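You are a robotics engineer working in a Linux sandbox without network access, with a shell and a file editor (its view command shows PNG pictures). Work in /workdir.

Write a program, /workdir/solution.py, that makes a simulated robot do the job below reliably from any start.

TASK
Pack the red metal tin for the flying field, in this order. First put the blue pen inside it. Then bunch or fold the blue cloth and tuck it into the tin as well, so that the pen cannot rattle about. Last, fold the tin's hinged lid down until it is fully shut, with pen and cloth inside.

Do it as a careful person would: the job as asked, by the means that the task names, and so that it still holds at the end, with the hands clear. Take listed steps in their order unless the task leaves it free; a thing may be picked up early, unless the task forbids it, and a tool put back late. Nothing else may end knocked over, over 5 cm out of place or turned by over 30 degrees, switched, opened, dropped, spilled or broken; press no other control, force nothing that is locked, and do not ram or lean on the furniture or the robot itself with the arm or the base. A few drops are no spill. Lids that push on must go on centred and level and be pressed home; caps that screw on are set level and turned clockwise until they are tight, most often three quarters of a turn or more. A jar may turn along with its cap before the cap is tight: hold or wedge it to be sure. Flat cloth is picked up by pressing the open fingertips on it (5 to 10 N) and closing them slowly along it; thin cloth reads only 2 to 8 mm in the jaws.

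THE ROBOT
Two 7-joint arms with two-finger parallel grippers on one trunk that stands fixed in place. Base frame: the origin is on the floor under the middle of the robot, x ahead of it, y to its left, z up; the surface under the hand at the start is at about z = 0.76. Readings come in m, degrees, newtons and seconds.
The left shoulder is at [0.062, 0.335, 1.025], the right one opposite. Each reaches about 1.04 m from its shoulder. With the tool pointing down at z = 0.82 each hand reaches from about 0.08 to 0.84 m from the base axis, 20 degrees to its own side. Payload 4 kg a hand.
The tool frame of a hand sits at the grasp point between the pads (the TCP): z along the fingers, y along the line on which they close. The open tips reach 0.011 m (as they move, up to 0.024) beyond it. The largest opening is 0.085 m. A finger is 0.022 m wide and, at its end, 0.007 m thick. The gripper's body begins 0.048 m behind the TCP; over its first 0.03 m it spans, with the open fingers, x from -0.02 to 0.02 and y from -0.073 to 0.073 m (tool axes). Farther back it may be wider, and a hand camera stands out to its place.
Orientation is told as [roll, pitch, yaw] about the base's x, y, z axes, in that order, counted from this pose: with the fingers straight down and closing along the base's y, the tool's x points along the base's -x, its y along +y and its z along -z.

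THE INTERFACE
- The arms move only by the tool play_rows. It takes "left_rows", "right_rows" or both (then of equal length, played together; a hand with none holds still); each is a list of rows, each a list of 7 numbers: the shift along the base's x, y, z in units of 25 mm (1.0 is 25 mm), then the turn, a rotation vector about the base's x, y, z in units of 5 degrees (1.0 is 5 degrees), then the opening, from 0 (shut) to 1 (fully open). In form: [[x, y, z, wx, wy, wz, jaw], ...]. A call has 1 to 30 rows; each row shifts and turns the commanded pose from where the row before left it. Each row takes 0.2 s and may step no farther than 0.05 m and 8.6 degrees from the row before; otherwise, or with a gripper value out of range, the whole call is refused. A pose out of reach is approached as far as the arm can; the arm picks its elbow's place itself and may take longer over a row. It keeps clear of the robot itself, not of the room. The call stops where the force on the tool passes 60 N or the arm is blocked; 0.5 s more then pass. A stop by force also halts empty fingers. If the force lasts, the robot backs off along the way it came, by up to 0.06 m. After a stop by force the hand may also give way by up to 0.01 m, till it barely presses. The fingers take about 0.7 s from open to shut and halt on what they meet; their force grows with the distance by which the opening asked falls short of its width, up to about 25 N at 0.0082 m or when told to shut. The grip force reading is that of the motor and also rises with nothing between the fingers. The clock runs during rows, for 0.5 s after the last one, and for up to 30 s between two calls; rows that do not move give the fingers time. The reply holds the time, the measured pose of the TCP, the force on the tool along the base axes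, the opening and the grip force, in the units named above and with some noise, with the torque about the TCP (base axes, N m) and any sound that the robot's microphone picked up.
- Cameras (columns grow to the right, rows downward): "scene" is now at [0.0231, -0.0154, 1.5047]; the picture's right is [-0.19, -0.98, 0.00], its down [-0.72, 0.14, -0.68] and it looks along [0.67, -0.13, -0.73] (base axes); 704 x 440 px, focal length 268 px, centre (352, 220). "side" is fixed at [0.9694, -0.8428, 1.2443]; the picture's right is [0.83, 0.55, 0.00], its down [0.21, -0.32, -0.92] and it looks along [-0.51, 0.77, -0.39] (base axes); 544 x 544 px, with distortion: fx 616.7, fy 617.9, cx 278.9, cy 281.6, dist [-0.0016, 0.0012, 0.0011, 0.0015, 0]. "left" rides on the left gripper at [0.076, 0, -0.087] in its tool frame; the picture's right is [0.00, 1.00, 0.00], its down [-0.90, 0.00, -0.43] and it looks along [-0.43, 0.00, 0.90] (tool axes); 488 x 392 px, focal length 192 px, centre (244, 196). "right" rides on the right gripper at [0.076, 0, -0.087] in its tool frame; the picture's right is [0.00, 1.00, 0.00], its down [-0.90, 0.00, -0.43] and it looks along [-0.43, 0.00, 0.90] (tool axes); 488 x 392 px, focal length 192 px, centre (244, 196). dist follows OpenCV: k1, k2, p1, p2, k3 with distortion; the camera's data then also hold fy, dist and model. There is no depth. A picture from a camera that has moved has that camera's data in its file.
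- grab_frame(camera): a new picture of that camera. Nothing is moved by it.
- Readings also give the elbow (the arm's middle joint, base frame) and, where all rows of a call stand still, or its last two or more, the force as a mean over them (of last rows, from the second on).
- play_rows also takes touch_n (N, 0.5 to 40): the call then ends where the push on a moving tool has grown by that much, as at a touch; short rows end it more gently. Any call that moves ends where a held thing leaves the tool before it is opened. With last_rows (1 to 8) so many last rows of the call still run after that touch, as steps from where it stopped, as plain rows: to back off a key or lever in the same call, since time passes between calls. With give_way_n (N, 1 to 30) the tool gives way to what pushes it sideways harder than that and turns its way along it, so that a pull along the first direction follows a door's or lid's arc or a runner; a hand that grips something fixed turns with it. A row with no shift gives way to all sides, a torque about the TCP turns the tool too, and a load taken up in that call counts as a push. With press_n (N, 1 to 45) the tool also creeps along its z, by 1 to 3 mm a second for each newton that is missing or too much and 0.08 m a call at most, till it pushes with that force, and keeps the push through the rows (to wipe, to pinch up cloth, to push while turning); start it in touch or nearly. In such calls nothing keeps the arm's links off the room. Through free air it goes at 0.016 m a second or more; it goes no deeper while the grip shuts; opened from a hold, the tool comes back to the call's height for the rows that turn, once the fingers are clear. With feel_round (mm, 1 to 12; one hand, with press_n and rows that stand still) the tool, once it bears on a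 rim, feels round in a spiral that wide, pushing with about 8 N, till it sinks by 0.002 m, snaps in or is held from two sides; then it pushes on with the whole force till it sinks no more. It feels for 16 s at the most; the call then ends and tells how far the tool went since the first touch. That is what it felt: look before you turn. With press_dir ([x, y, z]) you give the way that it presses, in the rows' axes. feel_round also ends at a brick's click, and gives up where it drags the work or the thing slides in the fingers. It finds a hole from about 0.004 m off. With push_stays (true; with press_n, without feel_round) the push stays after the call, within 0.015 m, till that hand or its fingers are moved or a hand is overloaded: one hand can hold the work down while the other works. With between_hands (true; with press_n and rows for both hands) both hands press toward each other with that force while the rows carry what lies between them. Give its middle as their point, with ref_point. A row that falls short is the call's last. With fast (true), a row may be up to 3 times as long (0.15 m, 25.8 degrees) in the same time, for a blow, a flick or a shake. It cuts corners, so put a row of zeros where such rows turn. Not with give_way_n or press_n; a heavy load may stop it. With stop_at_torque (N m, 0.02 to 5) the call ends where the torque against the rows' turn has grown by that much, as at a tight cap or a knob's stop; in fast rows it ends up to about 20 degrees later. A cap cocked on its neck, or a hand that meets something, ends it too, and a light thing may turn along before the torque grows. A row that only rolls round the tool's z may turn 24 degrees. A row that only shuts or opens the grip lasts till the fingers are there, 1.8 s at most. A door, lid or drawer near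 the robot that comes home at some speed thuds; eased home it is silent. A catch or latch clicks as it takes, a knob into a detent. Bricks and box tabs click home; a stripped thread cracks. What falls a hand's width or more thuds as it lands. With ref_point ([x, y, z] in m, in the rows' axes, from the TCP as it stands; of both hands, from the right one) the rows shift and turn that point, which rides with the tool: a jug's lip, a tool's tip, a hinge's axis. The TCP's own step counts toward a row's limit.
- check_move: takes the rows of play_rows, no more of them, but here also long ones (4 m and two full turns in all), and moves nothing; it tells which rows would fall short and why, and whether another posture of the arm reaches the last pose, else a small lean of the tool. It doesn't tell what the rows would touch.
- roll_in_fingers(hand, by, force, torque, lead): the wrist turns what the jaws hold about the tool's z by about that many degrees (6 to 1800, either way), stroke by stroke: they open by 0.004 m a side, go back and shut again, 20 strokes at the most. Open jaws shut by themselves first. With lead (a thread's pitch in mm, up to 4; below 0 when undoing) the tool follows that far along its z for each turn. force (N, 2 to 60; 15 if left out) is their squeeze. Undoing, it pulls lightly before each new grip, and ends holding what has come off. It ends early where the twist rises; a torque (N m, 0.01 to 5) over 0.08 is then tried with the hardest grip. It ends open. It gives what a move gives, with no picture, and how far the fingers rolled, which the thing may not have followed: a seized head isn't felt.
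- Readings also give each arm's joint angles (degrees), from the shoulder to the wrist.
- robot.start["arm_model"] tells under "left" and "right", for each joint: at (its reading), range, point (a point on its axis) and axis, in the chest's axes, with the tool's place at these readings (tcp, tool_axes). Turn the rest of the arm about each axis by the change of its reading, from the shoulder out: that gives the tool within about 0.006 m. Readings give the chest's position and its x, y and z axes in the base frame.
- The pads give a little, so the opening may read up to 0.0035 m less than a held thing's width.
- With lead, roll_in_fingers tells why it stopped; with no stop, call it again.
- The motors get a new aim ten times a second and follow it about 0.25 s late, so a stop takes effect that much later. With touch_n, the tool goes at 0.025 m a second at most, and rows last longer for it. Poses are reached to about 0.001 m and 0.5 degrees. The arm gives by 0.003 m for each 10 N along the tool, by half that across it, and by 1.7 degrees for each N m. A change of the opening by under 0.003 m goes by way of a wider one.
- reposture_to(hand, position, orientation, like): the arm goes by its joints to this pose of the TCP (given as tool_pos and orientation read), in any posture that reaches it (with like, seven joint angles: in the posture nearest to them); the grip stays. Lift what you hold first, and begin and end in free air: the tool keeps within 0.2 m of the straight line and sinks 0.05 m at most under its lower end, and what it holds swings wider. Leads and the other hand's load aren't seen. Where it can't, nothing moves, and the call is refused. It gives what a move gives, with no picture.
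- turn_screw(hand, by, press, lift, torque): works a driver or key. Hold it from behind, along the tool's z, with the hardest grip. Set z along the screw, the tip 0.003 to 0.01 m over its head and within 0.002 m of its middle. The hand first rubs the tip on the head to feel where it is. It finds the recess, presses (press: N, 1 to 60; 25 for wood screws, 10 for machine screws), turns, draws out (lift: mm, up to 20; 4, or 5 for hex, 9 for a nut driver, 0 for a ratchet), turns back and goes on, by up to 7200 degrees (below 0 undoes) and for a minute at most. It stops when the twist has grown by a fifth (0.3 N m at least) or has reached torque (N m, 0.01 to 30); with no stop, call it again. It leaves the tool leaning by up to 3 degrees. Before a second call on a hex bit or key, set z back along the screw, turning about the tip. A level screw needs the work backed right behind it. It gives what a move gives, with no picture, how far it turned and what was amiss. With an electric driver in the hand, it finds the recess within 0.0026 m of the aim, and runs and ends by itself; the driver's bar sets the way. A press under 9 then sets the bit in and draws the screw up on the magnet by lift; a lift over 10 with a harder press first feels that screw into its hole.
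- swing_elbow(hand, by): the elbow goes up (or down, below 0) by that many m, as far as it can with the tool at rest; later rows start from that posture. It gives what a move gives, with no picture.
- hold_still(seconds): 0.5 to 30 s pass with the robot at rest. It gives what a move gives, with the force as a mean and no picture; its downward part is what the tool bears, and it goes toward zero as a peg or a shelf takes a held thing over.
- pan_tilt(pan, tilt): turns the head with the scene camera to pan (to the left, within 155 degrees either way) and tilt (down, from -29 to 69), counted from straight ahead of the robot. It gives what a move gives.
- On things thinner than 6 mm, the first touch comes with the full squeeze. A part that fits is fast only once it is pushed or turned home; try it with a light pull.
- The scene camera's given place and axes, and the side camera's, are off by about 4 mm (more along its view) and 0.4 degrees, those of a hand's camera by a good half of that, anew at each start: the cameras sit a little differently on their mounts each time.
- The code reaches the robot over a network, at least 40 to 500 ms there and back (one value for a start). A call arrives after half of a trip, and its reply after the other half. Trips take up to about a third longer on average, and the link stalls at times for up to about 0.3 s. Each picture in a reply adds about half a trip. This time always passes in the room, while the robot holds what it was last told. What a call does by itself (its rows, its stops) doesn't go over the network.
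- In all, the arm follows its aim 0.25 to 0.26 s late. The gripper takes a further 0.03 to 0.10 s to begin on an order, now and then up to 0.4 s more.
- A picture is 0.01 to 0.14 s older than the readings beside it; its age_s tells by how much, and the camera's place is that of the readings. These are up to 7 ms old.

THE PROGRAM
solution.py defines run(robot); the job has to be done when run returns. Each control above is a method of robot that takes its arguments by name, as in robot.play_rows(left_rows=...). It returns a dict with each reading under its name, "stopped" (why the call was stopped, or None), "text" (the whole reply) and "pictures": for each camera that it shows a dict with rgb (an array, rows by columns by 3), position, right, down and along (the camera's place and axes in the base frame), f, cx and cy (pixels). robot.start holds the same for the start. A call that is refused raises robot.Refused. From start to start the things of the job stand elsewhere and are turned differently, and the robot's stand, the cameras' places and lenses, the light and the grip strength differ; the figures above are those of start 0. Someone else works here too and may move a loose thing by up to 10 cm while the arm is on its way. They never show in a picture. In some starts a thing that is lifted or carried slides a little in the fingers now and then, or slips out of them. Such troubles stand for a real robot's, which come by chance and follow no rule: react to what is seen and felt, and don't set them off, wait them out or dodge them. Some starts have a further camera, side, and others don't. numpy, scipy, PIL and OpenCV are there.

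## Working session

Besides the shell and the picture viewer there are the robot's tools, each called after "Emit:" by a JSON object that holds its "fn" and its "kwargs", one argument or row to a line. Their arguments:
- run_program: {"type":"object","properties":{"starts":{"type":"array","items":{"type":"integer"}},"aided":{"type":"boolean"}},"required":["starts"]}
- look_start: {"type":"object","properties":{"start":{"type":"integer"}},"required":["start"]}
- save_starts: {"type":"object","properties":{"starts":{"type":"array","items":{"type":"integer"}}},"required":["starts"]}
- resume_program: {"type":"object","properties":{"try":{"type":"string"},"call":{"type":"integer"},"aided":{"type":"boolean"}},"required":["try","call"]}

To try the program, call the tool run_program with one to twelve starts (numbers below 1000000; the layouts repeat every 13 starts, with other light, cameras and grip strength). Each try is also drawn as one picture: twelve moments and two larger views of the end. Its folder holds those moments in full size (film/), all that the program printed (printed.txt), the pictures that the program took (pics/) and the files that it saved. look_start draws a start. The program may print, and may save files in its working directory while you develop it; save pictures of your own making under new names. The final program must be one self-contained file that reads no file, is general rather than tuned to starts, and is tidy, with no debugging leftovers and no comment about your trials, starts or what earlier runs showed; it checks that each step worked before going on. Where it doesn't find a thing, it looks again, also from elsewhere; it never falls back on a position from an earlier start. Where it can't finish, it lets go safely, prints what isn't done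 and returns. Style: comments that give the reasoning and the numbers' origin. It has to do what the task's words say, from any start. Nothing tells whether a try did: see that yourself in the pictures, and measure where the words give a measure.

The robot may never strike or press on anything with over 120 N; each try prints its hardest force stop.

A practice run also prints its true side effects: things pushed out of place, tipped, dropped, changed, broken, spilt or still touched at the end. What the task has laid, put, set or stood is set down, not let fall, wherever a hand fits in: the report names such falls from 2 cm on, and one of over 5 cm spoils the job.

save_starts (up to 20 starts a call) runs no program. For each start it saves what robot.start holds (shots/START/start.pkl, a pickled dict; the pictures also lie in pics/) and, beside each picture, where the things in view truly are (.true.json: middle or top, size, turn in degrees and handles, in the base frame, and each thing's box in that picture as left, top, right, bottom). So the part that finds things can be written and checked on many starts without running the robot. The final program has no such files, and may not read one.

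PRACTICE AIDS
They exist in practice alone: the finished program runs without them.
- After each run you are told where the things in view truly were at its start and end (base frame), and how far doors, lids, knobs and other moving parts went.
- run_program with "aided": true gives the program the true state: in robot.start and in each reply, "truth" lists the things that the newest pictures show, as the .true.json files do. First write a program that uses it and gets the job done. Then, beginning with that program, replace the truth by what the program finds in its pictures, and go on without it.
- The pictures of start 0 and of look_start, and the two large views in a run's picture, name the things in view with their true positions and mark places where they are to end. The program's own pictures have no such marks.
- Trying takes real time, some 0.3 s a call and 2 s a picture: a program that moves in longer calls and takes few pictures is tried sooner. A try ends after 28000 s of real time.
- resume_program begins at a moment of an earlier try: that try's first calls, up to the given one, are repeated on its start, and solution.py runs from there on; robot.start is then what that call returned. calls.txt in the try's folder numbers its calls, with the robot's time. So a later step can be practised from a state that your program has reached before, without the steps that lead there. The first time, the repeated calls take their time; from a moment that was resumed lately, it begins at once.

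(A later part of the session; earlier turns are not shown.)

```bash
cd /workdir; cat > summ.py <<'E'
import json,pickle,glob,sys,os
for s in sorted(int(x) for x in os.listdir('shots')):
    d=pickle.load(open(f'shots/{s}/start.pkl','rb'))
    T={}
    for f in glob.glob(f'shots/{s}/pics/*.true.json'):
        for t in json.load(open(f))['things']: T[t['name']]=t
    print('==',s,list(d['pictures']),d['left_tool_pos'],d['right_tool_pos'],d['left_orientation'],d['right_orientation'],d['head pan, tilt'],d['chest position'])
    for n,t in T.items():
        t=dict(t);t.pop('box',None);t.pop('name')
        if 'third' in n: print('   ',n,t['centre']); continue
        print('   ',n,t)
E
python3 summ.py; python3 -c "import cv2,scipy,numpy,PIL;print(cv2.__version__,scipy.__version__,numpy.__version__)"; python3 -c "import matplotlib"
```

```text
== 0 ['scene', 'right', 'left', 'side'] [0.3691, 0.0725, 1.158] [0.3638, -0.2816, 1.1652] [0.0, 0.0, 0.0] [0.0, 0.0, -0.1] [-11.0, 47.1] [0.0001, -0.0, 1.0249]
    blue pen {'centre': [0.808, -0.251, 0.765], 'size': [0.14, 0.01, 0.01], 'yaw': -163.0, 'tilt': 0, 'foot_top_z': [0.76, 0.77]}
    battery tin {'centre': [0.369, -0.062, 0.793], 'size': [0.196, 0.092, 0.066], 'yaw': -9.0, 'tilt': 0, 'foot_top_z': [0.76, 0.826]}
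    lint-free cloth {'centre': [0.402, -0.327, 0.761], 'corners': [[0.472, -0.421, 0.761], [0.472, -0.235, 0.761], [0.329, -0.236, 0.761], [0.329, -0.422, 0.761]], 'top_z': 0.763}
    battery tin lid {'centre': [0.379, -0.001, 0.878], 'handles': [[0.381, 0.011, 0.93]], 'moves': 'turns', 'axis': [-0.99, 0.16, 0.0], 'pivot': [0.377, -0.014, 0.826], 'now': 102.0, 'shut_open': [0.0, 102.0]}
    third propeller nut [0.578, -0.455, 0.869]
    third motor [0.578, -0.455, 0.834]
== 1 ['scene', 'right', 'left', 'side'] [0.5429, -0.0161, 1.0665] [0.3863, -0.4293, 1.1291] [0.0, 0.0, 0.0] [0.0, 0.0, 0.0] [-36.1, 62.8] [-0.0, 0.0001, 1.0249]
    blue pen {'centre': [0.808, -0.251, 0.765], 'size': [0.14, 0.01, 0.01], 'yaw': -163.0, 'tilt': 0, 'foot_top_z': [0.76, 0.77]}
    battery tin {'centre': [0.332, -0.087, 0.793], 'size': [0.196, 0.092, 0.066], 'yaw': 91.0, 'tilt': 0, 'foot_top_z': [0.76, 0.826]}
    lint-free cloth {'centre': [0.402, -0.327, 0.761], 'corners': [[0.472, -0.421, 0.761], [0.472, -0.235, 0.761], [0.329, -0.236, 0.761], [0.329, -0.422, 0.761]], 'top_z': 0.763}
    battery tin lid {'centre': [0.27, -0.088, 0.878], 'handles': [[0.258, -0.088, 0.93]], 'moves': 'turns', 'axis': [0.02, -1.0, 0.0], 'pivot': [0.283, -0.088, 0.826], 'now': 102.0, 'shut_open': [0.0, 102.0]}
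    usb supply plug {'centre': [0.63, -0.14, 0.783], 'size': [0.016, 0.008, 0.032], 'yaw': -90.0, 'tilt': 0, 'foot_top_z': [0.767, 0.799]}
    third propeller nut [0.578, -0.455, 0.869]
    cell checker {'centre': [0.675, -0.025, 0.77], 'size': [0.086, 0.048, 0.02], 'yaw': -78.0, 'tilt': 0, 'foot_top_z': [0.76, 0.78]}
    servo tester mains plug {'centre': [0.685, 0.11, 0.785], 'size': [0.034, 0.038, 0.043], 'yaw': -90.0, 'tilt': 0, 'foot_top_z': [0.763, 0.806]}
    third motor [0.578, -0.455, 0.834]
    servo tester mains cord {'centre': [0.644, 0.149, 0.77], 'corners': [[0.748, 0.169, 0.769], [0.748, 0.169, 0.769], [0.589, 0.159, 0.763], [0.589, 0.12, 0.766]], 'top_z': 0.797}
    bench scale tare button {'centre': [0.566, 0.216, 0.779], 'handles': [[0.566, 0.216, 0.781]], 'moves': 'slides', 'axis': [0.0, 0.0, -1.0], 'now': -0.0, 'shut_open': [0.0, 0.002]}
    fireproof charging mat {'centre': [0.775, -0.005, 0.762], 'size': [0.1, 0.124, 0.004], 'yaw': -90.0, 'tilt': 0, 'foot_top_z': [0.76, 0.764]}
    servo tester knob {'centre': [0.78, 0.122, 0.786], 'handles': [[0.78, 0.122, 0.788]], 'moves': 'turns', 'axis': [0.0, 0.0, -1.0], 'pivot': [0.78, 0.122, 0.777], 'now': 90.0, 'shut_open': [0.0, 180.0]}
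    servo tester switch {'centre': [0.775, 0.165, 0.791], 'handles': [[0.774, 0.165, 0.794]], 'moves': 'turns', 'axis': [0.0, 1.0, 0.0], 'pivot': [0.78, 0.165, 0.779], 'now': -22.0, 'shut_open': [-22.0, 22.0]}
    servo tester {'centre': [0.78, 0.122, 0.771], 'size': [0.112, 0.066, 0.023], 'yaw': -90.0, 'tilt': 0, 'foot_top_z': [0.76, 0.783]}
    bench scale {'centre': [0.645, 0.265, 0.769], 'size': [0.15, 0.2, 0.018], 'yaw': -90.0, 'tilt': 0, 'foot_top_z': [0.76, 0.778]}
== 2 ['scene', 'right', 'left', 'side'] [0.4509, 0.0903, 1.0632] [0.3879, -0.2471, 1.1432] [0.0, 0.0, 0.0] [0.0, -0.1, 0.0] [-7.9, 51.3] [-0.0002, -0.0, 1.0248]
    blue pen {'centre': [0.809, -0.251, 0.765], 'size': [0.14, 0.01, 0.01], 'yaw': -163.0, 'tilt': 0, 'foot_top_z': [0.76, 0.77]}
    battery tin {'centre': [0.452, 0.035, 0.793], 'size': [0.196, 0.092, 0.066], 'yaw': 163.0, 'tilt': 0, 'foot_top_z': [0.76, 0.826]}
    lint-free cloth {'centre': [0.402, -0.327, 0.761], 'corners': [[0.472, -0.421, 0.761], [0.472, -0.235, 0.761], [0.329, -0.236, 0.761], [0.329, -0.422, 0.761]], 'top_z': 0.763}
    battery tin lid {'centre': [0.434, -0.024, 0.878], 'handles': [[0.43, -0.036, 0.93]], 'moves': 'turns', 'axis': [0.96, -0.3, 0.0], 'pivot': [0.438, -0.011, 0.826], 'now': 102.0, 'shut_open': [0.0, 102.0]}
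    bench scale tare button {'centre': [0.566, 0.216, 0.779], 'handles': [[0.566, 0.216, 0.781]], 'moves': 'slides', 'axis': [0.0, 0.0, -1.0], 'now': -0.0, 'shut_open': [0.0, 0.002]}
    servo tester mains cord {'centre': [0.644, 0.149, 0.77], 'corners': [[0.748, 0.169, 0.769], [0.748, 0.169, 0.769], [0.589, 0.159, 0.763], [0.589, 0.12, 0.766]], 'top_z': 0.797}
    servo tester mains plug {'centre': [0.685, 0.11, 0.785], 'size': [0.034, 0.038, 0.043], 'yaw': -90.0, 'tilt': 0, 'foot_top_z': [0.763, 0.806]}
    cell checker {'centre': [0.675, -0.025, 0.77], 'size': [0.086, 0.048, 0.02], 'yaw': -78.0, 'tilt': 0, 'foot_top_z': [0.76, 0.78]}
    bench scale {'centre': [0.645, 0.265, 0.769], 'size': [0.15, 0.2, 0.018], 'yaw': -90.0, 'tilt': 0, 'foot_top_z': [0.76, 0.778]}
    third propeller nut [0.578, -0.455, 0.869]
    usb supply plug {'centre': [0.63, -0.14, 0.783], 'size': [0.016, 0.008, 0.032], 'yaw': -90.0, 'tilt': 0, 'foot_top_z': [0.767, 0.799]}
    third motor [0.578, -0.455, 0.834]
    servo tester switch {'centre': [0.775, 0.165, 0.791], 'handles': [[0.774, 0.165, 0.794]], 'moves': 'turns', 'axis': [0.0, 1.0, 0.0], 'pivot': [0.78, 0.165, 0.779], 'now': -22.0, 'shut_open': [-22.0, 22.0]}
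    servo tester knob {'centre': [0.78, 0.122, 0.786], 'handles': [[0.78, 0.122, 0.788]], 'moves': 'turns', 'axis': [0.0, 0.0, -1.0], 'pivot': [0.78, 0.122, 0.777], 'now': 90.0, 'shut_open': [0.0, 180.0]}
    servo tester {'centre': [0.78, 0.122, 0.771], 'size': [0.112, 0.066, 0.023], 'yaw': -90.0, 'tilt': 0, 'foot_top_z': [0.76, 0.783]}
== 3 ['scene', 'right', 'left', 'side'] [0.4586, 0.0339, 1.1486] [0.4576, -0.2937, 1.0741] [0.0, 0.0, 0.0] [0.0, 0.0, -0.1] [-7.5, 61.5] [-0.0001, 0.0, 1.0248]
    blue pen {'centre': [0.808, -0.351, 0.765], 'size': [0.14, 0.01, 0.01], 'yaw': -163.0, 'tilt': 0, 'foot_top_z': [0.76, 0.77]}
    battery tin {'centre': [0.373, 0.035, 0.793], 'size': [0.196, 0.092, 0.066], 'yaw': -150.0, 'tilt': 0, 'foot_top_z': [0.76, 0.826]}
    lint-free cloth {'centre': [0.402, -0.427, 0.761], 'corners': [[0.472, -0.521, 0.761], [0.472, -0.335, 0.761], [0.329, -0.336, 0.761], [0.329, -0.522, 0.761]], 'top_z': 0.763}
    battery tin lid {'centre': [0.404, -0.019, 0.878], 'handles': [[0.41, -0.03, 0.93]], 'moves': 'turns', 'axis': [0.87, 0.5, 0.0], 'pivot': [0.397, -0.007, 0.826], 'now': 102.0, 'shut_open': [0.0, 102.0]}
    usb supply plug {'centre': [0.63, -0.24, 0.783], 'size': [0.016, 0.008, 0.032], 'yaw': -90.0, 'tilt': 0, 'foot_top_z': [0.767, 0.799]}
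    third propeller nut [0.578, -0.555, 0.869]
    third motor [0.578, -0.555, 0.834]
    bench scale tare button {'centre': [0.566, 0.116, 0.779], 'handles': [[0.566, 0.116, 0.781]], 'moves': 'slides', 'axis': [0.0, 0.0, -1.0], 'now': -0.0, 'shut_open': [0.0, 0.002]}
    cell checker {'centre': [0.675, -0.125, 0.77], 'size': [0.086, 0.048, 0.02], 'yaw': -78.0, 'tilt': 0, 'foot_top_z': [0.76, 0.78]}
    servo tester mains cord {'centre': [0.644, 0.049, 0.77], 'corners': [[0.748, 0.069, 0.769], [0.748, 0.069, 0.769], [0.589, 0.059, 0.763], [0.589, 0.02, 0.766]], 'top_z': 0.797}
    servo tester mains plug {'centre': [0.685, 0.01, 0.785], 'size': [0.034, 0.038, 0.043], 'yaw': -90.0, 'tilt': 0, 'foot_top_z': [0.763, 0.806]}
    yellow note pad {'centre': [0.741, -0.396, 0.763], 'size': [0.038, 0.076, 0.006], 'yaw': 73.0, 'tilt': 0, 'foot_top_z': [0.76, 0.766]}
    bench scale {'centre': [0.645, 0.165, 0.769], 'size': [0.15, 0.2, 0.018], 'yaw': -90.0, 'tilt': 0, 'foot_top_z': [0.76, 0.778]}
== 4 ['scene', 'right', 'left', 'side'] [0.543, 0.0206, 1.0774] [0.389, -0.3796, 1.1647] [0.0, 0.0, 0.0] [0.0, 0.0, 0.0] [-34.3, 55.3] [0.0001, -0.0001, 1.0248]
    blue pen {'centre': [0.809, -0.301, 0.765], 'size': [0.14, 0.01, 0.01], 'yaw': -163.0, 'tilt': 0, 'foot_top_z': [0.76, 0.77]}
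    battery tin {'centre': [0.391, -0.152, 0.793], 'size': [0.196, 0.092, 0.066], 'yaw': -161.0, 'tilt': 0, 'foot_top_z': [0.76, 0.826]}
    lint-free cloth {'centre': [0.402, -0.377, 0.761], 'corners': [[0.472, -0.471, 0.761], [0.472, -0.285, 0.761], [0.329, -0.286, 0.761], [0.329, -0.472, 0.761]], 'top_z': 0.763}
    battery tin lid {'centre': [0.411, -0.21, 0.878], 'handles': [[0.416, -0.222, 0.93]], 'moves': 'turns', 'axis': [0.94, 0.33, 0.0], 'pivot': [0.407, -0.198, 0.826], 'now': 102.0, 'shut_open': [0.0, 102.0]}
    servo tester mains plug {'centre': [0.685, 0.06, 0.785], 'size': [0.034, 0.038, 0.043], 'yaw': -90.0, 'tilt': 0, 'foot_top_z': [0.763, 0.806]}
    bench scale tare button {'centre': [0.566, 0.166, 0.779], 'handles': [[0.566, 0.166, 0.781]], 'moves': 'slides', 'axis': [0.0, 0.0, -1.0], 'now': -0.0, 'shut_open': [0.0, 0.002]}
    servo tester mains cord {'centre': [0.644, 0.099, 0.77], 'corners': [[0.748, 0.119, 0.769], [0.748, 0.119, 0.769], [0.589, 0.109, 0.763], [0.589, 0.07, 0.766]], 'top_z': 0.797}
    cell checker {'centre': [0.675, -0.075, 0.77], 'size': [0.086, 0.048, 0.02], 'yaw': -78.0, 'tilt': 0, 'foot_top_z': [0.76, 0.78]}
    usb supply plug {'centre': [0.63, -0.19, 0.783], 'size': [0.016, 0.008, 0.032], 'yaw': -90.0, 'tilt': 0, 'foot_top_z': [0.767, 0.799]}
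    third propeller nut [0.578, -0.505, 0.869]
    bench scale {'centre': [0.645, 0.215, 0.769], 'size': [0.15, 0.2, 0.018], 'yaw': -90.0, 'tilt': 0, 'foot_top_z': [0.76, 0.778]}
    servo tester knob {'centre': [0.78, 0.072, 0.786], 'handles': [[0.78, 0.072, 0.788]], 'moves': 'turns', 'axis': [0.0, 0.0, -1.0], 'pivot': [0.78, 0.072, 0.777], 'now': 90.0, 'shut_open': [0.0, 180.0]}
    servo tester switch {'centre': [0.775, 0.115, 0.791], 'handles': [[0.774, 0.115, 0.794]], 'moves': 'turns', 'axis': [0.0, 1.0, 0.0], 'pivot': [0.78, 0.115, 0.779], 'now': -22.0, 'shut_open': [-22.0, 22.0]}
    servo tester {'centre': [0.78, 0.072, 0.771], 'size': [0.112, 0.066, 0.023], 'yaw': -90.0, 'tilt': 0, 'foot_top_z': [0.76, 0.783]}
    fireproof charging mat {'centre': [0.775, -0.055, 0.762], 'size': [0.1, 0.124, 0.004], 'yaw': -90.0, 'tilt': 0, 'foot_top_z': [0.76, 0.764]}
    third motor [0.578, -0.505, 0.834]
== 5 ['scene', 'right', 'left', 'side'] [0.4599, -0.0038, 1.1719] [0.4224, -0.3419, 1.144] [-0.1, -0.1, 0.0] [0.0, 0.0, 0.0] [-43.6, 59.9] [-0.0, 0.0002, 1.0249]
    blue pen {'centre': [0.809, -0.301, 0.765], 'size': [0.14, 0.01, 0.01], 'yaw': -163.0, 'tilt': 0, 'foot_top_z': [0.76, 0.77]}
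    battery tin {'centre': [0.426, -0.068, 0.793], 'size': [0.196, 0.092, 0.066], 'yaw': 104.0, 'tilt': 0, 'foot_top_z': [0.76, 0.826]}
    lint-free cloth {'centre': [0.402, -0.377, 0.761], 'corners': [[0.472, -0.471, 0.761], [0.472, -0.285, 0.761], [0.329, -0.286, 0.761], [0.329, -0.472, 0.761]], 'top_z': 0.763}
    battery tin lid {'centre': [0.366, -0.083, 0.878], 'handles': [[0.354, -0.085, 0.93]], 'moves': 'turns', 'axis': [0.24, -0.97, 0.0], 'pivot': [0.379, -0.079, 0.826], 'now': 102.0, 'shut_open': [0.0, 102.0]}
    third propeller nut [0.578, -0.505, 0.869]
    third motor [0.578, -0.505, 0.834]
    bench scale tare button {'centre': [0.566, 0.166, 0.779], 'handles': [[0.566, 0.166, 0.781]], 'moves': 'slides', 'axis': [0.0, 0.0, -1.0], 'now': -0.0, 'shut_open': [0.0, 0.002]}
    usb supply plug {'centre': [0.63, -0.19, 0.783], 'size': [0.016, 0.008, 0.032], 'yaw': -90.0, 'tilt': 0, 'foot_top_z': [0.767, 0.799]}
    servo tester mains plug {'centre': [0.685, 0.06, 0.785], 'size': [0.034, 0.038, 0.043], 'yaw': -90.0, 'tilt': 0, 'foot_top_z': [0.763, 0.806]}
== 6 ['scene', 'right', 'left', 'side'] [0.5415, 0.0448, 1.0772] [0.4049, -0.3629, 1.1567] [0.0, 0.0, 0.0] [0.0, -0.1, -0.1] [-7.8, 52.0] [-0.0001, -0.0001, 1.0247]
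    blue pen {'centre': [0.808, -0.301, 0.765], 'size': [0.14, 0.01, 0.01], 'yaw': -163.0, 'tilt': 0, 'foot_top_z': [0.76, 0.77]}
    battery tin {'centre': [0.437, -0.045, 0.793], 'size': [0.196, 0.092, 0.066], 'yaw': -131.0, 'tilt': 0, 'foot_top_z': [0.76, 0.826]}
    lint-free cloth {'centre': [0.402, -0.377, 0.761], 'corners': [[0.472, -0.471, 0.761], [0.472, -0.285, 0.761], [0.329, -0.286, 0.761], [0.329, -0.472, 0.761]], 'top_z': 0.763}
    battery tin lid {'centre': [0.484, -0.085, 0.878], 'handles': [[0.493, -0.094, 0.93]], 'moves': 'turns', 'axis': [0.65, 0.76, 0.0], 'pivot': [0.474, -0.077, 0.826], 'now': 102.0, 'shut_open': [0.0, 102.0]}
    servo tester mains plug {'centre': [0.685, 0.06, 0.785], 'size': [0.034, 0.038, 0.043], 'yaw': -90.0, 'tilt': 0, 'foot_top_z': [0.763, 0.806]}
    bench scale tare button {'centre': [0.566, 0.166, 0.779], 'handles': [[0.566, 0.166, 0.781]], 'moves': 'slides', 'axis': [0.0, 0.0, -1.0], 'now': -0.0, 'shut_open': [0.0, 0.002]}
    servo tester mains cord {'centre': [0.644, 0.099, 0.77], 'corners': [[0.748, 0.119, 0.769], [0.748, 0.119, 0.769], [0.589, 0.109, 0.763], [0.589, 0.07, 0.766]], 'top_z': 0.797}
    cell checker {'centre': [0.675, -0.075, 0.77], 'size': [0.086, 0.048, 0.02], 'yaw': -78.0, 'tilt': 0, 'foot_top_z': [0.76, 0.78]}
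    bench scale {'centre': [0.645, 0.215, 0.769], 'size': [0.15, 0.2, 0.018], 'yaw': -90.0, 'tilt': 0, 'foot_top_z': [0.76, 0.778]}
    third propeller nut [0.578, -0.505, 0.869]
    servo tester switch {'centre': [0.775, 0.115, 0.791], 'handles': [[0.774, 0.115, 0.794]], 'moves': 'turns', 'axis': [0.0, 1.0, 0.0], 'pivot': [0.78, 0.115, 0.779], 'now': -22.0, 'shut_open': [-22.0, 22.0]}
    servo tester knob {'centre': [0.78, 0.072, 0.786], 'handles': [[0.78, 0.072, 0.788]], 'moves': 'turns', 'axis': [0.0, 0.0, -1.0], 'pivot': [0.78, 0.072, 0.777], 'now': 90.0, 'shut_open': [0.0, 180.0]}
    usb supply plug {'centre': [0.63, -0.19, 0.783], 'size': [0.016, 0.008, 0.032], 'yaw': -90.0, 'tilt': 0, 'foot_top_z': [0.767, 0.799]}
    servo tester {'centre': [0.78, 0.072, 0.771], 'size': [0.112, 0.066, 0.023], 'yaw': -90.0, 'tilt': 0, 'foot_top_z': [0.76, 0.783]}
    third motor [0.578, -0.505, 0.834]
    fireproof charging mat {'centre': [0.775, -0.055, 0.762], 'size': [0.1, 0.124, 0.004], 'yaw': -90.0, 'tilt': 0, 'foot_top_z': [0.76, 0.764]}
== 7 ['scene', 'right', 'left', 'side'] [0.5418, 0.0388, 1.073] [0.4031, -0.4747, 1.1688] [0.0, 0.0, 0.0] [0.0, 0.0, 0.0] [-34.2, 60.9] [0.0, -0.0, 1.0247]
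    blue pen {'centre': [0.809, -0.351, 0.765], 'size': [0.14, 0.01, 0.01], 'yaw': -163.0, 'tilt': 0, 'foot_top_z': [0.76, 0.77]}
    battery tin {'centre': [0.503, -0.16, 0.793], 'size': [0.196, 0.092, 0.066], 'yaw': 49.0, 'tilt': 0, 'foot_top_z': [0.76, 0.826]}
    lint-free cloth {'centre': [0.402, -0.427, 0.761], 'corners': [[0.472, -0.521, 0.761], [0.472, -0.335, 0.761], [0.329, -0.336, 0.761], [0.329, -0.522, 0.761]], 'top_z': 0.763}
    battery tin lid {'centre': [0.456, -0.119, 0.878], 'handles': [[0.447, -0.111, 0.93]], 'moves': 'turns', 'axis': [-0.66, -0.75, 0.0], 'pivot': [0.466, -0.128, 0.826], 'now': 102.0, 'shut_open': [0.0, 102.0]}
< truncated lines 104-189 >
...op_z': [0.76, 0.77]}
    battery tin {'centre': [0.369, -0.062, 0.793], 'size': [0.196, 0.092, 0.066], 'yaw': -9.0, 'tilt': 0, 'foot_top_z': [0.76, 0.826]}
    lint-free cloth {'centre': [0.402, -0.327, 0.761], 'corners': [[0.472, -0.421, 0.761], [0.472, -0.235, 0.761], [0.329, -0.236, 0.761], [0.329, -0.422, 0.761]], 'top_z': 0.763}
    battery tin lid {'centre': [0.379, -0.001, 0.878], 'handles': [[0.381, 0.011, 0.93]], 'moves': 'turns', 'axis': [-0.99, 0.16, 0.0], 'pivot': [0.377, -0.014, 0.826], 'now': 102.0, 'shut_open': [0.0, 102.0]}
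    third propeller nut [0.578, -0.455, 0.869]
    third motor [0.578, -0.455, 0.834]
    servo tester mains plug {'centre': [0.685, 0.11, 0.785], 'size': [0.034, 0.038, 0.043], 'yaw': -90.0, 'tilt': 0, 'foot_top_z': [0.763, 0.806]}
    cell checker {'centre': [0.675, -0.025, 0.77], 'size': [0.086, 0.048, 0.02], 'yaw': -78.0, 'tilt': 0, 'foot_top_z': [0.76, 0.78]}
    servo tester mains cord {'centre': [0.644, 0.149, 0.77], 'corners': [[0.748, 0.169, 0.769], [0.748, 0.169, 0.769], [0.589, 0.159, 0.763], [0.589, 0.12, 0.766]], 'top_z': 0.797}
    bench scale tare button {'centre': [0.566, 0.216, 0.779], 'handles': [[0.566, 0.216, 0.781]], 'moves': 'slides', 'axis': [0.0, 0.0, -1.0], 'now': -0.0, 'shut_open': [0.0, 0.002]}
    usb supply plug {'centre': [0.63, -0.14, 0.783], 'size': [0.016, 0.008, 0.032], 'yaw': -90.0, 'tilt': 0, 'foot_top_z': [0.767, 0.799]}
    servo tester knob {'centre': [0.78, 0.122, 0.786], 'handles': [[0.78, 0.122, 0.788]], 'moves': 'turns', 'axis': [0.0, 0.0, -1.0], 'pivot': [0.78, 0.122, 0.777], 'now': 90.0, 'shut_open': [0.0, 180.0]}
    yellow battery power plug {'centre': [0.717, -0.491, 0.825], 'size': [0.016, 0.008, 0.016], 'yaw': -6.0, 'tilt': 98, 'foot_top_z': [0.82, 0.83]}
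    drone power socket {'centre': [0.715, -0.512, 0.828], 'size': [0.016, 0.008, 0.04], 'yaw': -6.0, 'tilt': 98, 'foot_top_z': [0.821, 0.835]}
    servo tester switch {'centre': [0.775, 0.165, 0.791], 'handles': [[0.774, 0.165, 0.794]], 'moves': 'turns', 'axis': [0.0, 1.0, 0.0], 'pivot': [0.78, 0.165, 0.779], 'now': -22.0, 'shut_open': [-22.0, 22.0]}
    fireproof charging mat {'centre': [0.775, -0.005, 0.762], 'size': [0.1, 0.124, 0.004], 'yaw': -90.0, 'tilt': 0, 'foot_top_z': [0.76, 0.764]}
== 14 ['scene', 'right', 'left', 'side'] [0.4585, 0.032, 1.1473] [0.3792, -0.3891, 1.1701] [0.0, 0.0, 0.0] [0.0, 0.0, 0.0] [-41.2, 55.6] [0.0, -0.0001, 1.0248]
    blue pen {'centre': [0.809, -0.251, 0.765], 'size': [0.14, 0.01, 0.01], 'yaw': -163.0, 'tilt': 0, 'foot_top_z': [0.76, 0.77]}
    battery tin {'centre': [0.332, -0.087, 0.793], 'size': [0.196, 0.092, 0.066], 'yaw': 91.0, 'tilt': 0, 'foot_top_z': [0.76, 0.826]}
    lint-free cloth {'centre': [0.402, -0.327, 0.761], 'corners': [[0.472, -0.421, 0.761], [0.472, -0.235, 0.761], [0.329, -0.236, 0.761], [0.329, -0.422, 0.761]], 'top_z': 0.763}
    battery tin lid {'centre': [0.27, -0.088, 0.878], 'handles': [[0.258, -0.088, 0.93]], 'moves': 'turns', 'axis': [0.02, -1.0, 0.0], 'pivot': [0.284, -0.088, 0.826], 'now': 102.0, 'shut_open': [0.0, 102.0]}
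    third propeller nut [0.578, -0.455, 0.869]
    third motor [0.578, -0.455, 0.834]
    bench scale tare button {'centre': [0.566, 0.216, 0.779], 'handles': [[0.566, 0.216, 0.781]], 'moves': 'slides', 'axis': [0.0, 0.0, -1.0], 'now': -0.0, 'shut_open': [0.0, 0.002]}
    servo tester mains plug {'centre': [0.685, 0.11, 0.785], 'size': [0.034, 0.038, 0.043], 'yaw': -90.0, 'tilt': 0, 'foot_top_z': [0.763, 0.806]}
    servo tester mains cord {'centre': [0.644, 0.149, 0.77], 'corners': [[0.748, 0.169, 0.769], [0.748, 0.169, 0.769], [0.589, 0.159, 0.763], [0.589, 0.12, 0.766]], 'top_z': 0.797}
    usb supply plug {'centre': [0.63, -0.14, 0.783], 'size': [0.016, 0.008, 0.032], 'yaw': -90.0, 'tilt': 0, 'foot_top_z': [0.767, 0.799]}
    cell checker {'centre': [0.675, -0.025, 0.77], 'size': [0.086, 0.048, 0.02], 'yaw': -78.0, 'tilt': 0, 'foot_top_z': [0.76, 0.78]}
== 15 ['scene', 'right', 'left', 'side'] [0.4352, 0.1492, 1.0681] [0.4425, -0.3156, 1.0833] [0.0, 0.0, 0.0] [0.0, 0.0, 0.0] [-30.4, 57.1] [0.0, 0.0001, 1.0248]
    blue pen {'centre': [0.808, -0.251, 0.765], 'size': [0.14, 0.01, 0.01], 'yaw': -163.0, 'tilt': 0, 'foot_top_z': [0.76, 0.77]}
    battery tin {'centre': [0.452, 0.035, 0.793], 'size': [0.196, 0.092, 0.066], 'yaw': 163.0, 'tilt': 0, 'foot_top_z': [0.76, 0.826]}
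    lint-free cloth {'centre': [0.402, -0.327, 0.761], 'corners': [[0.472, -0.421, 0.761], [0.472, -0.235, 0.761], [0.329, -0.236, 0.761], [0.329, -0.422, 0.761]], 'top_z': 0.763}
    battery tin lid {'centre': [0.434, -0.024, 0.878], 'handles': [[0.43, -0.036, 0.93]], 'moves': 'turns', 'axis': [0.96, -0.3, 0.0], 'pivot': [0.438, -0.011, 0.826], 'now': 102.0, 'shut_open': [0.0, 102.0]}
    third propeller nut [0.578, -0.455, 0.869]
    third motor [0.578, -0.455, 0.834]
    bench scale tare button {'centre': [0.566, 0.216, 0.779], 'handles': [[0.566, 0.216, 0.781]], 'moves': 'slides', 'axis': [0.0, 0.0, -1.0], 'now': -0.0, 'shut_open': [0.0, 0.002]}
    servo tester mains cord {'centre': [0.644, 0.149, 0.77], 'corners': [[0.748, 0.169, 0.769], [0.748, 0.169, 0.769], [0.589, 0.159, 0.763], [0.589, 0.12, 0.766]], 'top_z': 0.797}
    servo tester mains plug {'centre': [0.685, 0.11, 0.785], 'size': [0.034, 0.038, 0.043], 'yaw': -90.0, 'tilt': 0, 'foot_top_z': [0.763, 0.806]}
    bench scale {'centre': [0.645, 0.265, 0.769], 'size': [0.15, 0.2, 0.018], 'yaw': -90.0, 'tilt': 0, 'foot_top_z': [0.76, 0.778]}
    usb supply plug {'centre': [0.63, -0.14, 0.783], 'size': [0.016, 0.008, 0.032], 'yaw': -90.0, 'tilt': 0, 'foot_top_z': [0.767, 0.799]}
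    yellow battery power plug {'centre': [0.717, -0.491, 0.825], 'size': [0.016, 0.008, 0.016], 'yaw': -6.0, 'tilt': 98, 'foot_top_z': [0.82, 0.83]}
    red battery lead {'centre': [0.74, -0.43, 0.809], 'corners': [[0.766, -0.387, 0.789], [0.766, -0.387, 0.789], [0.722, -0.482, 0.823], [0.722, -0.482, 0.823]], 'top_z': 0.823}
    black battery lead {'centre': [0.734, -0.431, 0.803], 'corners': [[0.758, -0.383, 0.782], [0.758, -0.383, 0.782], [0.715, -0.481, 0.823], [0.715, -0.481, 0.823]], 'top_z': 0.823}
    drone power socket {'centre': [0.715, -0.512, 0.828], 'size': [0.016, 0.008, 0.04], 'yaw': -6.0, 'tilt': 98, 'foot_top_z': [0.821, 0.835]}
    cell checker {'centre': [0.675, -0.025, 0.77], 'size': [0.086, 0.048, 0.02], 'yaw': -78.0, 'tilt': 0, 'foot_top_z': [0.76, 0.78]}
== 16 ['scene', 'right', 'left', 'side'] [0.5388, 0.0692, 1.0908] [0.5093, -0.3569, 1.0693] [0.0, 0.0, 0.0] [0.0, 0.0, 0.0] [-12.5, 59.3] [-0.0, -0.0002, 1.0249]
    blue pen {'centre': [0.808, -0.351, 0.765], 'size': [0.14, 0.01, 0.01], 'yaw': -163.0, 'tilt': 0, 'foot_top_z': [0.76, 0.77]}
    battery tin {'centre': [0.373, 0.035, 0.793], 'size': [0.196, 0.092, 0.066], 'yaw': -150.0, 'tilt': 0, 'foot_top_z': [0.76, 0.826]}
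    lint-free cloth {'centre': [0.402, -0.427, 0.761], 'corners': [[0.472, -0.521, 0.761], [0.472, -0.335, 0.761], [0.329, -0.336, 0.761], [0.329, -0.522, 0.761]], 'top_z': 0.763}
    battery tin lid {'centre': [0.404, -0.019, 0.878], 'handles': [[0.41, -0.03, 0.93]], 'moves': 'turns', 'axis': [0.87, 0.5, 0.0], 'pivot': [0.397, -0.007, 0.826], 'now': 102.0, 'shut_open': [0.0, 102.0]}
    third propeller nut [0.578, -0.555, 0.869]
    third motor [0.578, -0.555, 0.834]
    bench scale tare button {'centre': [0.566, 0.116, 0.779], 'handles': [[0.566, 0.116, 0.781]], 'moves': 'slides', 'axis': [0.0, 0.0, -1.0], 'now': -0.0, 'shut_open': [0.0, 0.002]}
    usb supply plug {'centre': [0.63, -0.24, 0.783], 'size': [0.016, 0.008, 0.032], 'yaw': -90.0, 'tilt': 0, 'foot_top_z': [0.767, 0.799]}
    servo tester mains plug {'centre': [0.685, 0.01, 0.785], 'size': [0.034, 0.038, 0.043], 'yaw': -90.0, 'tilt': 0, 'foot_top_z': [0.763, 0.806]}
    servo tester mains cord {'centre': [0.644, 0.049, 0.77], 'corners': [[0.748, 0.069, 0.769], [0.748, 0.069, 0.769], [0.589, 0.059, 0.763], [0.589, 0.02, 0.766]], 'top_z': 0.797}
    bench scale {'centre': [0.645, 0.165, 0.769], 'size': [0.15, 0.2, 0.018], 'yaw': -90.0, 'tilt': 0, 'foot_top_z': [0.76, 0.778]}
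    servo tester switch {'centre': [0.775, 0.065, 0.791], 'handles': [[0.774, 0.065, 0.794]], 'moves': 'turns', 'axis': [0.0, 1.0, 0.0], 'pivot': [0.78, 0.065, 0.779], 'now': -22.0, 'shut_open': [-22.0, 22.0]}
    yellow note pad {'centre': [0.741, -0.396, 0.763], 'size': [0.038, 0.076, 0.006], 'yaw': 73.0, 'tilt': 0, 'foot_top_z': [0.76, 0.766]}
    red battery lead {'centre': [0.74, -0.53, 0.809], 'corners': [[0.766, -0.487, 0.789], [0.766, -0.487, 0.789], [0.722, -0.582, 0.823], [0.722, -0.582, 0.823]], 'top_z': 0.823}
    black battery lead {'centre': [0.734, -0.531, 0.803], 'corners': [[0.758, -0.483, 0.782], [0.758, -0.483, 0.782], [0.715, -0.581, 0.823], [0.715, -0.581, 0.823]], 'top_z': 0.823}
    servo tester knob {'centre': [0.78, 0.022, 0.786], 'handles': [[0.78, 0.022, 0.788]], 'moves': 'turns', 'axis': [0.0, 0.0, -1.0], 'pivot': [0.78, 0.022, 0.777], 'now': 90.0, 'shut_open': [0.0, 180.0]}
== 17 ['scene', 'right', 'left', 'side'] [0.3734, -0.047, 1.0413] [0.3942, -0.4875, 1.1504] [0.0, 0.0, 0.0] [0.0, 0.0, 0.0] [-11.2, 58.2] [0.0001, 0.0001, 1.0249]
    blue pen {'centre': [0.809, -0.301, 0.765], 'size': [0.14, 0.01, 0.01], 'yaw': -163.0, 'tilt': 0, 'foot_top_z': [0.76, 0.77]}
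    battery tin {'centre': [0.391, -0.152, 0.793], 'size': [0.196, 0.092, 0.066], 'yaw': -161.0, 'tilt': 0, 'foot_top_z': [0.76, 0.826]}
    lint-free cloth {'centre': [0.402, -0.377, 0.761], 'corners': [[0.472, -0.471, 0.761], [0.472, -0.285, 0.761], [0.329, -0.286, 0.761], [0.329, -0.472, 0.761]], 'top_z': 0.763}
    battery tin lid {'centre': [0.411, -0.21, 0.878], 'handles': [[0.416, -0.222, 0.93]], 'moves': 'turns', 'axis': [0.94, 0.33, 0.0], 'pivot': [0.407, -0.198, 0.826], 'now': 102.0, 'shut_open': [0.0, 102.0]}
    third propeller nut [0.578, -0.505, 0.869]
    third motor [0.578, -0.505, 0.834]
    bench scale tare button {'centre': [0.566, 0.166, 0.779], 'handles': [[0.566, 0.166, 0.781]], 'moves': 'slides', 'axis': [0.0, 0.0, -1.0], 'now': -0.0, 'shut_open': [0.0, 0.002]}
    usb supply plug {'centre': [0.63, -0.19, 0.783], 'size': [0.016, 0.008, 0.032], 'yaw': -90.0, 'tilt': 0, 'foot_top_z': [0.767, 0.799]}
    cell checker {'centre': [0.675, -0.075, 0.77], 'size': [0.086, 0.048, 0.02], 'yaw': -78.0, 'tilt': 0, 'foot_top_z': [0.76, 0.78]}
    servo tester mains cord {'centre': [0.644, 0.099, 0.77], 'corners': [[0.748, 0.119, 0.769], [0.748, 0.119, 0.769], [0.589, 0.109, 0.763], [0.589, 0.07, 0.766]], 'top_z': 0.797}
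    servo tester mains plug {'centre': [0.685, 0.06, 0.785], 'size': [0.034, 0.038, 0.043], 'yaw': -90.0, 'tilt': 0, 'foot_top_z': [0.763, 0.806]}
== 18 ['scene', 'right', 'left', 'side'] [0.4597, 0.005, 1.1528] [0.4353, -0.3257, 1.1157] [-0.1, -0.1, 0.0] [0.0, -0.1, -0.1] [-27.7, 51.4] [0.0, -0.0002, 1.0249]
    blue pen {'centre': [0.808, -0.301, 0.765], 'size': [0.14, 0.01, 0.01], 'yaw': -163.0, 'tilt': 0, 'foot_top_z': [0.76, 0.77]}
    battery tin {'centre': [0.426, -0.068, 0.793], 'size': [0.196, 0.092, 0.066], 'yaw': 104.0, 'tilt': 0, 'foot_top_z': [0.76, 0.826]}
    lint-free cloth {'centre': [0.402, -0.377, 0.761], 'corners': [[0.472, -0.471, 0.761], [0.472, -0.285, 0.761], [0.329, -0.286, 0.761], [0.329, -0.472, 0.761]], 'top_z': 0.763}
    battery tin lid {'centre': [0.366, -0.083, 0.878], 'handles': [[0.354, -0.086, 0.93]], 'moves': 'turns', 'axis': [0.23, -0.97, 0.0], 'pivot': [0.379, -0.079, 0.826], 'now': 102.0, 'shut_open': [0.0, 102.0]}
    third propeller nut [0.578, -0.505, 0.869]
    third motor [0.578, -0.505, 0.834]
    usb supply plug {'centre': [0.63, -0.19, 0.783], 'size': [0.016, 0.008, 0.032], 'yaw': -90.0, 'tilt': 0, 'foot_top_z': [0.767, 0.799]}
    bench scale tare button {'centre': [0.566, 0.166, 0.779], 'handles': [[0.566, 0.166, 0.781]], 'moves': 'slides', 'axis': [0.0, 0.0, -1.0], 'now': -0.0, 'shut_open': [0.0, 0.002]}
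    servo tester mains plug {'centre': [0.685, 0.06, 0.785], 'size': [0.034, 0.038, 0.043], 'yaw': -90.0, 'tilt': 0, 'foot_top_z': [0.763, 0.806]}
    servo tester mains cord {'centre': [0.644, 0.099, 0.77], 'corners': [[0.748, 0.119, 0.769], [0.748, 0.119, 0.769], [0.589, 0.109, 0.763], [0.589, 0.07, 0.766]], 'top_z': 0.797}
    cell checker {'centre': [0.675, -0.075, 0.77], 'size': [0.086, 0.048, 0.02], 'yaw': -78.0, 'tilt': 0, 'foot_top_z': [0.76, 0.78]}
== 19 ['scene', 'right', 'left', 'side'] [0.4526, 0.0812, 1.0679] [0.4697, -0.4156, 1.075] [0.0, 0.0, 0.0] [0.0, -0.1, 0.0] [-4.6, 45.1] [-0.0003, 0.0001, 1.0247]
    blue pen {'centre': [0.809, -0.301, 0.765], 'size': [0.14, 0.01, 0.01], 'yaw': -163.0, 'tilt': 0, 'foot_top_z': [0.76, 0.77]}
    battery tin {'centre': [0.437, -0.045, 0.793], 'size': [0.196, 0.092, 0.066], 'yaw': -131.0, 'tilt': 0, 'foot_top_z': [0.76, 0.826]}
    lint-free cloth {'centre': [0.402, -0.377, 0.761], 'corners': [[0.472, -0.471, 0.761], [0.472, -0.285, 0.761], [0.329, -0.286, 0.761], [0.329, -0.472, 0.761]], 'top_z': 0.763}
    battery tin lid {'centre': [0.484, -0.085, 0.878], 'handles': [[0.493, -0.094, 0.93]], 'moves': 'turns', 'axis': [0.65, 0.76, 0.0], 'pivot': [0.474, -0.077, 0.826], 'now': 102.0, 'shut_open': [0.0, 102.0]}
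    third propeller nut [0.578, -0.505, 0.869]
    third motor [0.578, -0.505, 0.834]
    bench scale tare button {'centre': [0.566, 0.166, 0.779], 'handles': [[0.566, 0.166, 0.781]], 'moves': 'slides', 'axis': [0.0, 0.0, -1.0], 'now': -0.0, 'shut_open': [0.0, 0.002]}
    servo tester mains cord {'centre': [0.644, 0.099, 0.77], 'corners': [[0.748, 0.119, 0.769], [0.748, 0.119, 0.769], [0.589, 0.109, 0.763], [0.589, 0.07, 0.766]], 'top_z': 0.797}
    servo tester mains plug {'centre': [0.685, 0.06, 0.785], 'size': [0.034, 0.038, 0.043], 'yaw': -90.0, 'tilt': 0, 'foot_top_z': [0.763, 0.806]}
    yellow battery power plug {'centre': [0.717, -0.541, 0.825], 'size': [0.016, 0.008, 0.016], 'yaw': -6.0, 'tilt': 98, 'foot_top_z': [0.82, 0.83]}
    drone power socket {'centre': [0.715, -0.562, 0.828], 'size': [0.016, 0.008, 0.04], 'yaw': -6.0, 'tilt': 98, 'foot_top_z': [0.821, 0.835]}
    bench scale {'centre': [0.645, 0.215, 0.769], 'size': [0.15, 0.2, 0.018], 'yaw': -90.0, 'tilt': 0, 'foot_top_z': [0.76, 0.778]}
    red battery lead {'centre': [0.74, -0.48, 0.809], 'corners': [[0.766, -0.437, 0.789], [0.766, -0.437, 0.789], [0.722, -0.532, 0.823], [0.722, -0.532, 0.823]], 'top_z': 0.823}
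    black battery lead {'centre': [0.734, -0.481, 0.803], 'corners': [[0.758, -0.433, 0.782], [0.758, -0.433, 0.782], [0.715, -0.531, 0.823], [0.715, -0.531, 0.823]], 'top_z': 0.823}
    radio module {'centre': [0.669, -0.655, 0.844], 'size': [0.096, 0.077, 0.022], 'yaw': -40.0, 'tilt': 0, 'foot_top_z': [0.833, 0.855]}
    usb supply plug {'centre': [0.63, -0.19, 0.783], 'size': [0.016, 0.008, 0.032], 'yaw': -90.0, 'tilt': 0, 'foot_top_z': [0.767, 0.799]}
4.12.0 1.16.1 2.3.5Traceback (most recent call last):
  File "<string>", line 1, in <module>
    import matplotlib
ModuleNotFoundError: No module named 'matplotlib'
```

```bash
cd /workdir; cat > summ.py <<'E'
import json,pickle,glob,sys,os
for s in sorted(int(x) for x in os.listdir('shots')):
    d=pickle.load(open(f'shots/{s}/start.pkl','rb'))
    T={}
    for f in glob.glob(f'shots/{s}/pics/*.true.json'):
        for t in json.load(open(f))['things']: T[t['name']]=t
    p=T.get('blue pen',{});t=T['battery tin'];c=T['lint-free cloth'];l=T['battery tin lid']
    print(s,len(d['pictures']),'pen',p.get('centre'),p.get('yaw'),'tin',t['centre'],t['yaw'],'cloth',c['centre'],'lid',l['now'],d['left_tool_pos'],d['right_tool_pos'],[ (k[0],round(v['f'])) for k,v in d['pictures'].items()])
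E
python3 summ.py
cat > mont.py <<'E'
import sys,cv2,numpy as np
def mont(files,cols,scale,out,labels=None):
    ims=[cv2.imread(f) if isinstance(f,str) else f for f in files]
    ims=[cv2.resize(i,None,fx=scale,fy=scale,interpolation=cv2.INTER_AREA if scale<1 else cv2.INTER_CUBIC) for i in ims]
    h=max(i.shape[0] for i in ims);w=max(i.shape[1] for i in ims)
    rows=(len(ims)+cols-1)//cols
    M=np.zeros((rows*h,cols*w,3),np.uint8)
    for k,i in enumerate(ims):
        i=i.copy()
        lab=labels[k] if labels else (files[k][-28:] if isinstance(files[k],str) else str(k))
        cv2.putText(i,lab,(3,13),0,0.42,(0,0,0),3);cv2.putText(i,lab,(3,13),0,0.42,(0,255,255),1)
        M[k//cols*h:k//cols*h+i.shape[0],k%cols*w:k%cols*w+i.shape[1]]=i
    cv2.imwrite(out,M)
if __name__=='__main__':
    mont(sys.argv[4:],int(sys.argv[2]),float(sys.argv[3]),sys.argv[1])
E
mkdir -p v; python3 mont.py v/a.png 3 0.9 shots/{1,2,3,4,5,6,7,8,9,10,11,12}/pics/000_scene.png;  python3 mont.py v/b.png 3 1.1 shots/{1,3,7,8,9,11}/pics/000_side.png
```

```text
0 4 pen [0.808, -0.251, 0.765] -163.0 tin [0.369, -0.062, 0.793] -9.0 cloth [0.402, -0.327, 0.761] lid 102.0 [0.3691, 0.0725, 1.158] [0.3638, -0.2816, 1.1652] [('s', 268), ('r', 192), ('l', 192), ('s', 617)]
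1 4 pen [0.808, -0.251, 0.765] -163.0 tin [0.332, -0.087, 0.793] 91.0 cloth [0.402, -0.327, 0.761] lid 102.0 [0.5429, -0.0161, 1.0665] [0.3863, -0.4293, 1.1291] [('s', 280), ('r', 192), ('l', 192), ('s', 665)]
2 4 pen [0.809, -0.251, 0.765] -163.0 tin [0.452, 0.035, 0.793] 163.0 cloth [0.402, -0.327, 0.761] lid 102.0 [0.4509, 0.0903, 1.0632] [0.3879, -0.2471, 1.1432] [('s', 362), ('r', 192), ('l', 192), ('s', 587)]
3 4 pen [0.808, -0.351, 0.765] -163.0 tin [0.373, 0.035, 0.793] -150.0 cloth [0.402, -0.427, 0.761] lid 102.0 [0.4586, 0.0339, 1.1486] [0.4576, -0.2937, 1.0741] [('s', 283), ('r', 192), ('l', 192), ('s', 443)]
4 4 pen [0.809, -0.301, 0.765] -163.0 tin [0.391, -0.152, 0.793] -161.0 cloth [0.402, -0.377, 0.761] lid 102.0 [0.543, 0.0206, 1.0774] [0.389, -0.3796, 1.1647] [('s', 353), ('r', 192), ('l', 192), ('s', 674)]
5 4 pen [0.809, -0.301, 0.765] -163.0 tin [0.426, -0.068, 0.793] 104.0 cloth [0.402, -0.377, 0.761] lid 102.0 [0.4599, -0.0038, 1.1719] [0.4224, -0.3419, 1.144] [('s', 272), ('r', 192), ('l', 192), ('s', 496)]
6 4 pen [0.808, -0.301, 0.765] -163.0 tin [0.437, -0.045, 0.793] -131.0 cloth [0.402, -0.377, 0.761] lid 102.0 [0.5415, 0.0448, 1.0772] [0.4049, -0.3629, 1.1567] [('s', 300), ('r', 192), ('l', 192), ('s', 543)]
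7 4 pen [0.809, -0.351, 0.765] -163.0 tin [0.503, -0.16, 0.793] 49.0 cloth [0.402, -0.427, 0.761] lid 102.0 [0.5418, 0.0388, 1.073] [0.4031, -0.4747, 1.1688] [('s', 265), ('r', 192), ('l', 192), ('s', 515)]
8 4 pen [0.808, -0.351, 0.765] -163.0 tin [0.394, -0.187, 0.793] 82.0 cloth [0.402, -0.427, 0.761] lid 102.0 [0.4581, -0.0395, 1.1521] [0.4216, -0.5619, 1.0811] [('s', 352), ('r', 192), ('l', 192), ('s', 495)]
9 4 pen [0.809, -0.301, 0.765] -163.0 tin [0.386, 0.027, 0.793] -177.0 cloth [0.402, -0.377, 0.761] lid 102.0 [0.539, 0.0707, 1.0826] [0.3858, -0.2506, 1.148] [('s', 286), ('r', 192), ('l', 192), ('s', 474)]
10 4 pen [0.808, -0.251, 0.765] -163.0 tin [0.464, 0.083, 0.793] -144.0 cloth [0.402, -0.327, 0.761] lid 102.0 [0.4224, 0.1814, 1.088] [0.4156, -0.1963, 1.1649] [('s', 323), ('r', 192), ('l', 192), ('s', 498)]
11 4 pen [0.808, -0.351, 0.765] -163.0 tin [0.419, 0.091, 0.793] -35.0 cloth [0.402, -0.427, 0.761] lid 102.0 [0.4526, 0.0817, 1.12] [0.2728, -0.6029, 1.1113] [('s', 326), ('r', 192), ('l', 192), ('s', 486)]
12 4 pen [0.809, -0.301, 0.765] -163.0 tin [0.417, -0.011, 0.793] -8.0 cloth [0.402, -0.377, 0.761] lid 102.0 [0.454, 0.0719, 1.0649] [0.4521, -0.4076, 1.1151] [('s', 312), ('r', 192), ('l', 192), ('s', 507)]
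13 4 pen [0.808, -0.251, 0.765] -163.0 tin [0.369, -0.062, 0.793] -9.0 cloth [0.402, -0.327, 0.761] lid 102.0 [0.5421, 0.0353, 1.0807] [0.4647, -0.3877, 1.1025] [('s', 278), ('r', 192), ('l', 192), ('s', 610)]
14 4 pen [0.809, -0.251, 0.765] -163.0 tin [0.332, -0.087, 0.793] 91.0 cloth [0.402, -0.327, 0.761] lid 102.0 [0.4585, 0.032, 1.1473] [0.3792, -0.3891, 1.1701] [('s', 280), ('r', 192), ('l', 192), ('s', 623)]
15 4 pen [0.808, -0.251, 0.765] -163.0 tin [0.452, 0.035, 0.793] 163.0 cloth [0.402, -0.327, 0.761] lid 102.0 [0.4352, 0.1492, 1.0681] [0.4425, -0.3156, 1.0833] [('s', 274), ('r', 192), ('l', 192), ('s', 554)]
16 4 pen [0.808, -0.351, 0.765] -163.0 tin [0.373, 0.035, 0.793] -150.0 cloth [0.402, -0.427, 0.761] lid 102.0 [0.5388, 0.0692, 1.0908] [0.5093, -0.3569, 1.0693] [('s', 276), ('r', 192), ('l', 192), ('s', 440)]
17 4 pen [0.809, -0.301, 0.765] -163.0 tin [0.391, -0.152, 0.793] -161.0 cloth [0.402, -0.377, 0.761] lid 102.0 [0.3734, -0.047, 1.0413] [0.3942, -0.4875, 1.1504] [('s', 294), ('r', 192), ('l', 192), ('s', 524)]
18 4 pen [0.808, -0.301, 0.765] -163.0 tin [0.426, -0.068, 0.793] 104.0 cloth [0.402, -0.377, 0.761] lid 102.0 [0.4597, 0.005, 1.1528] [0.4353, -0.3257, 1.1157] [('s', 262), ('r', 192), ('l', 192), ('s', 491)]
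19 4 pen [0.809, -0.301, 0.765] -163.0 tin [0.437, -0.045, 0.793] -131.0 cloth [0.402, -0.377, 0.761] lid 102.0 [0.4526, 0.0812, 1.0679] [0.4697, -0.4156, 1.075] [('s', 284), ('r', 192), ('l', 192), ('s', 493)]
```

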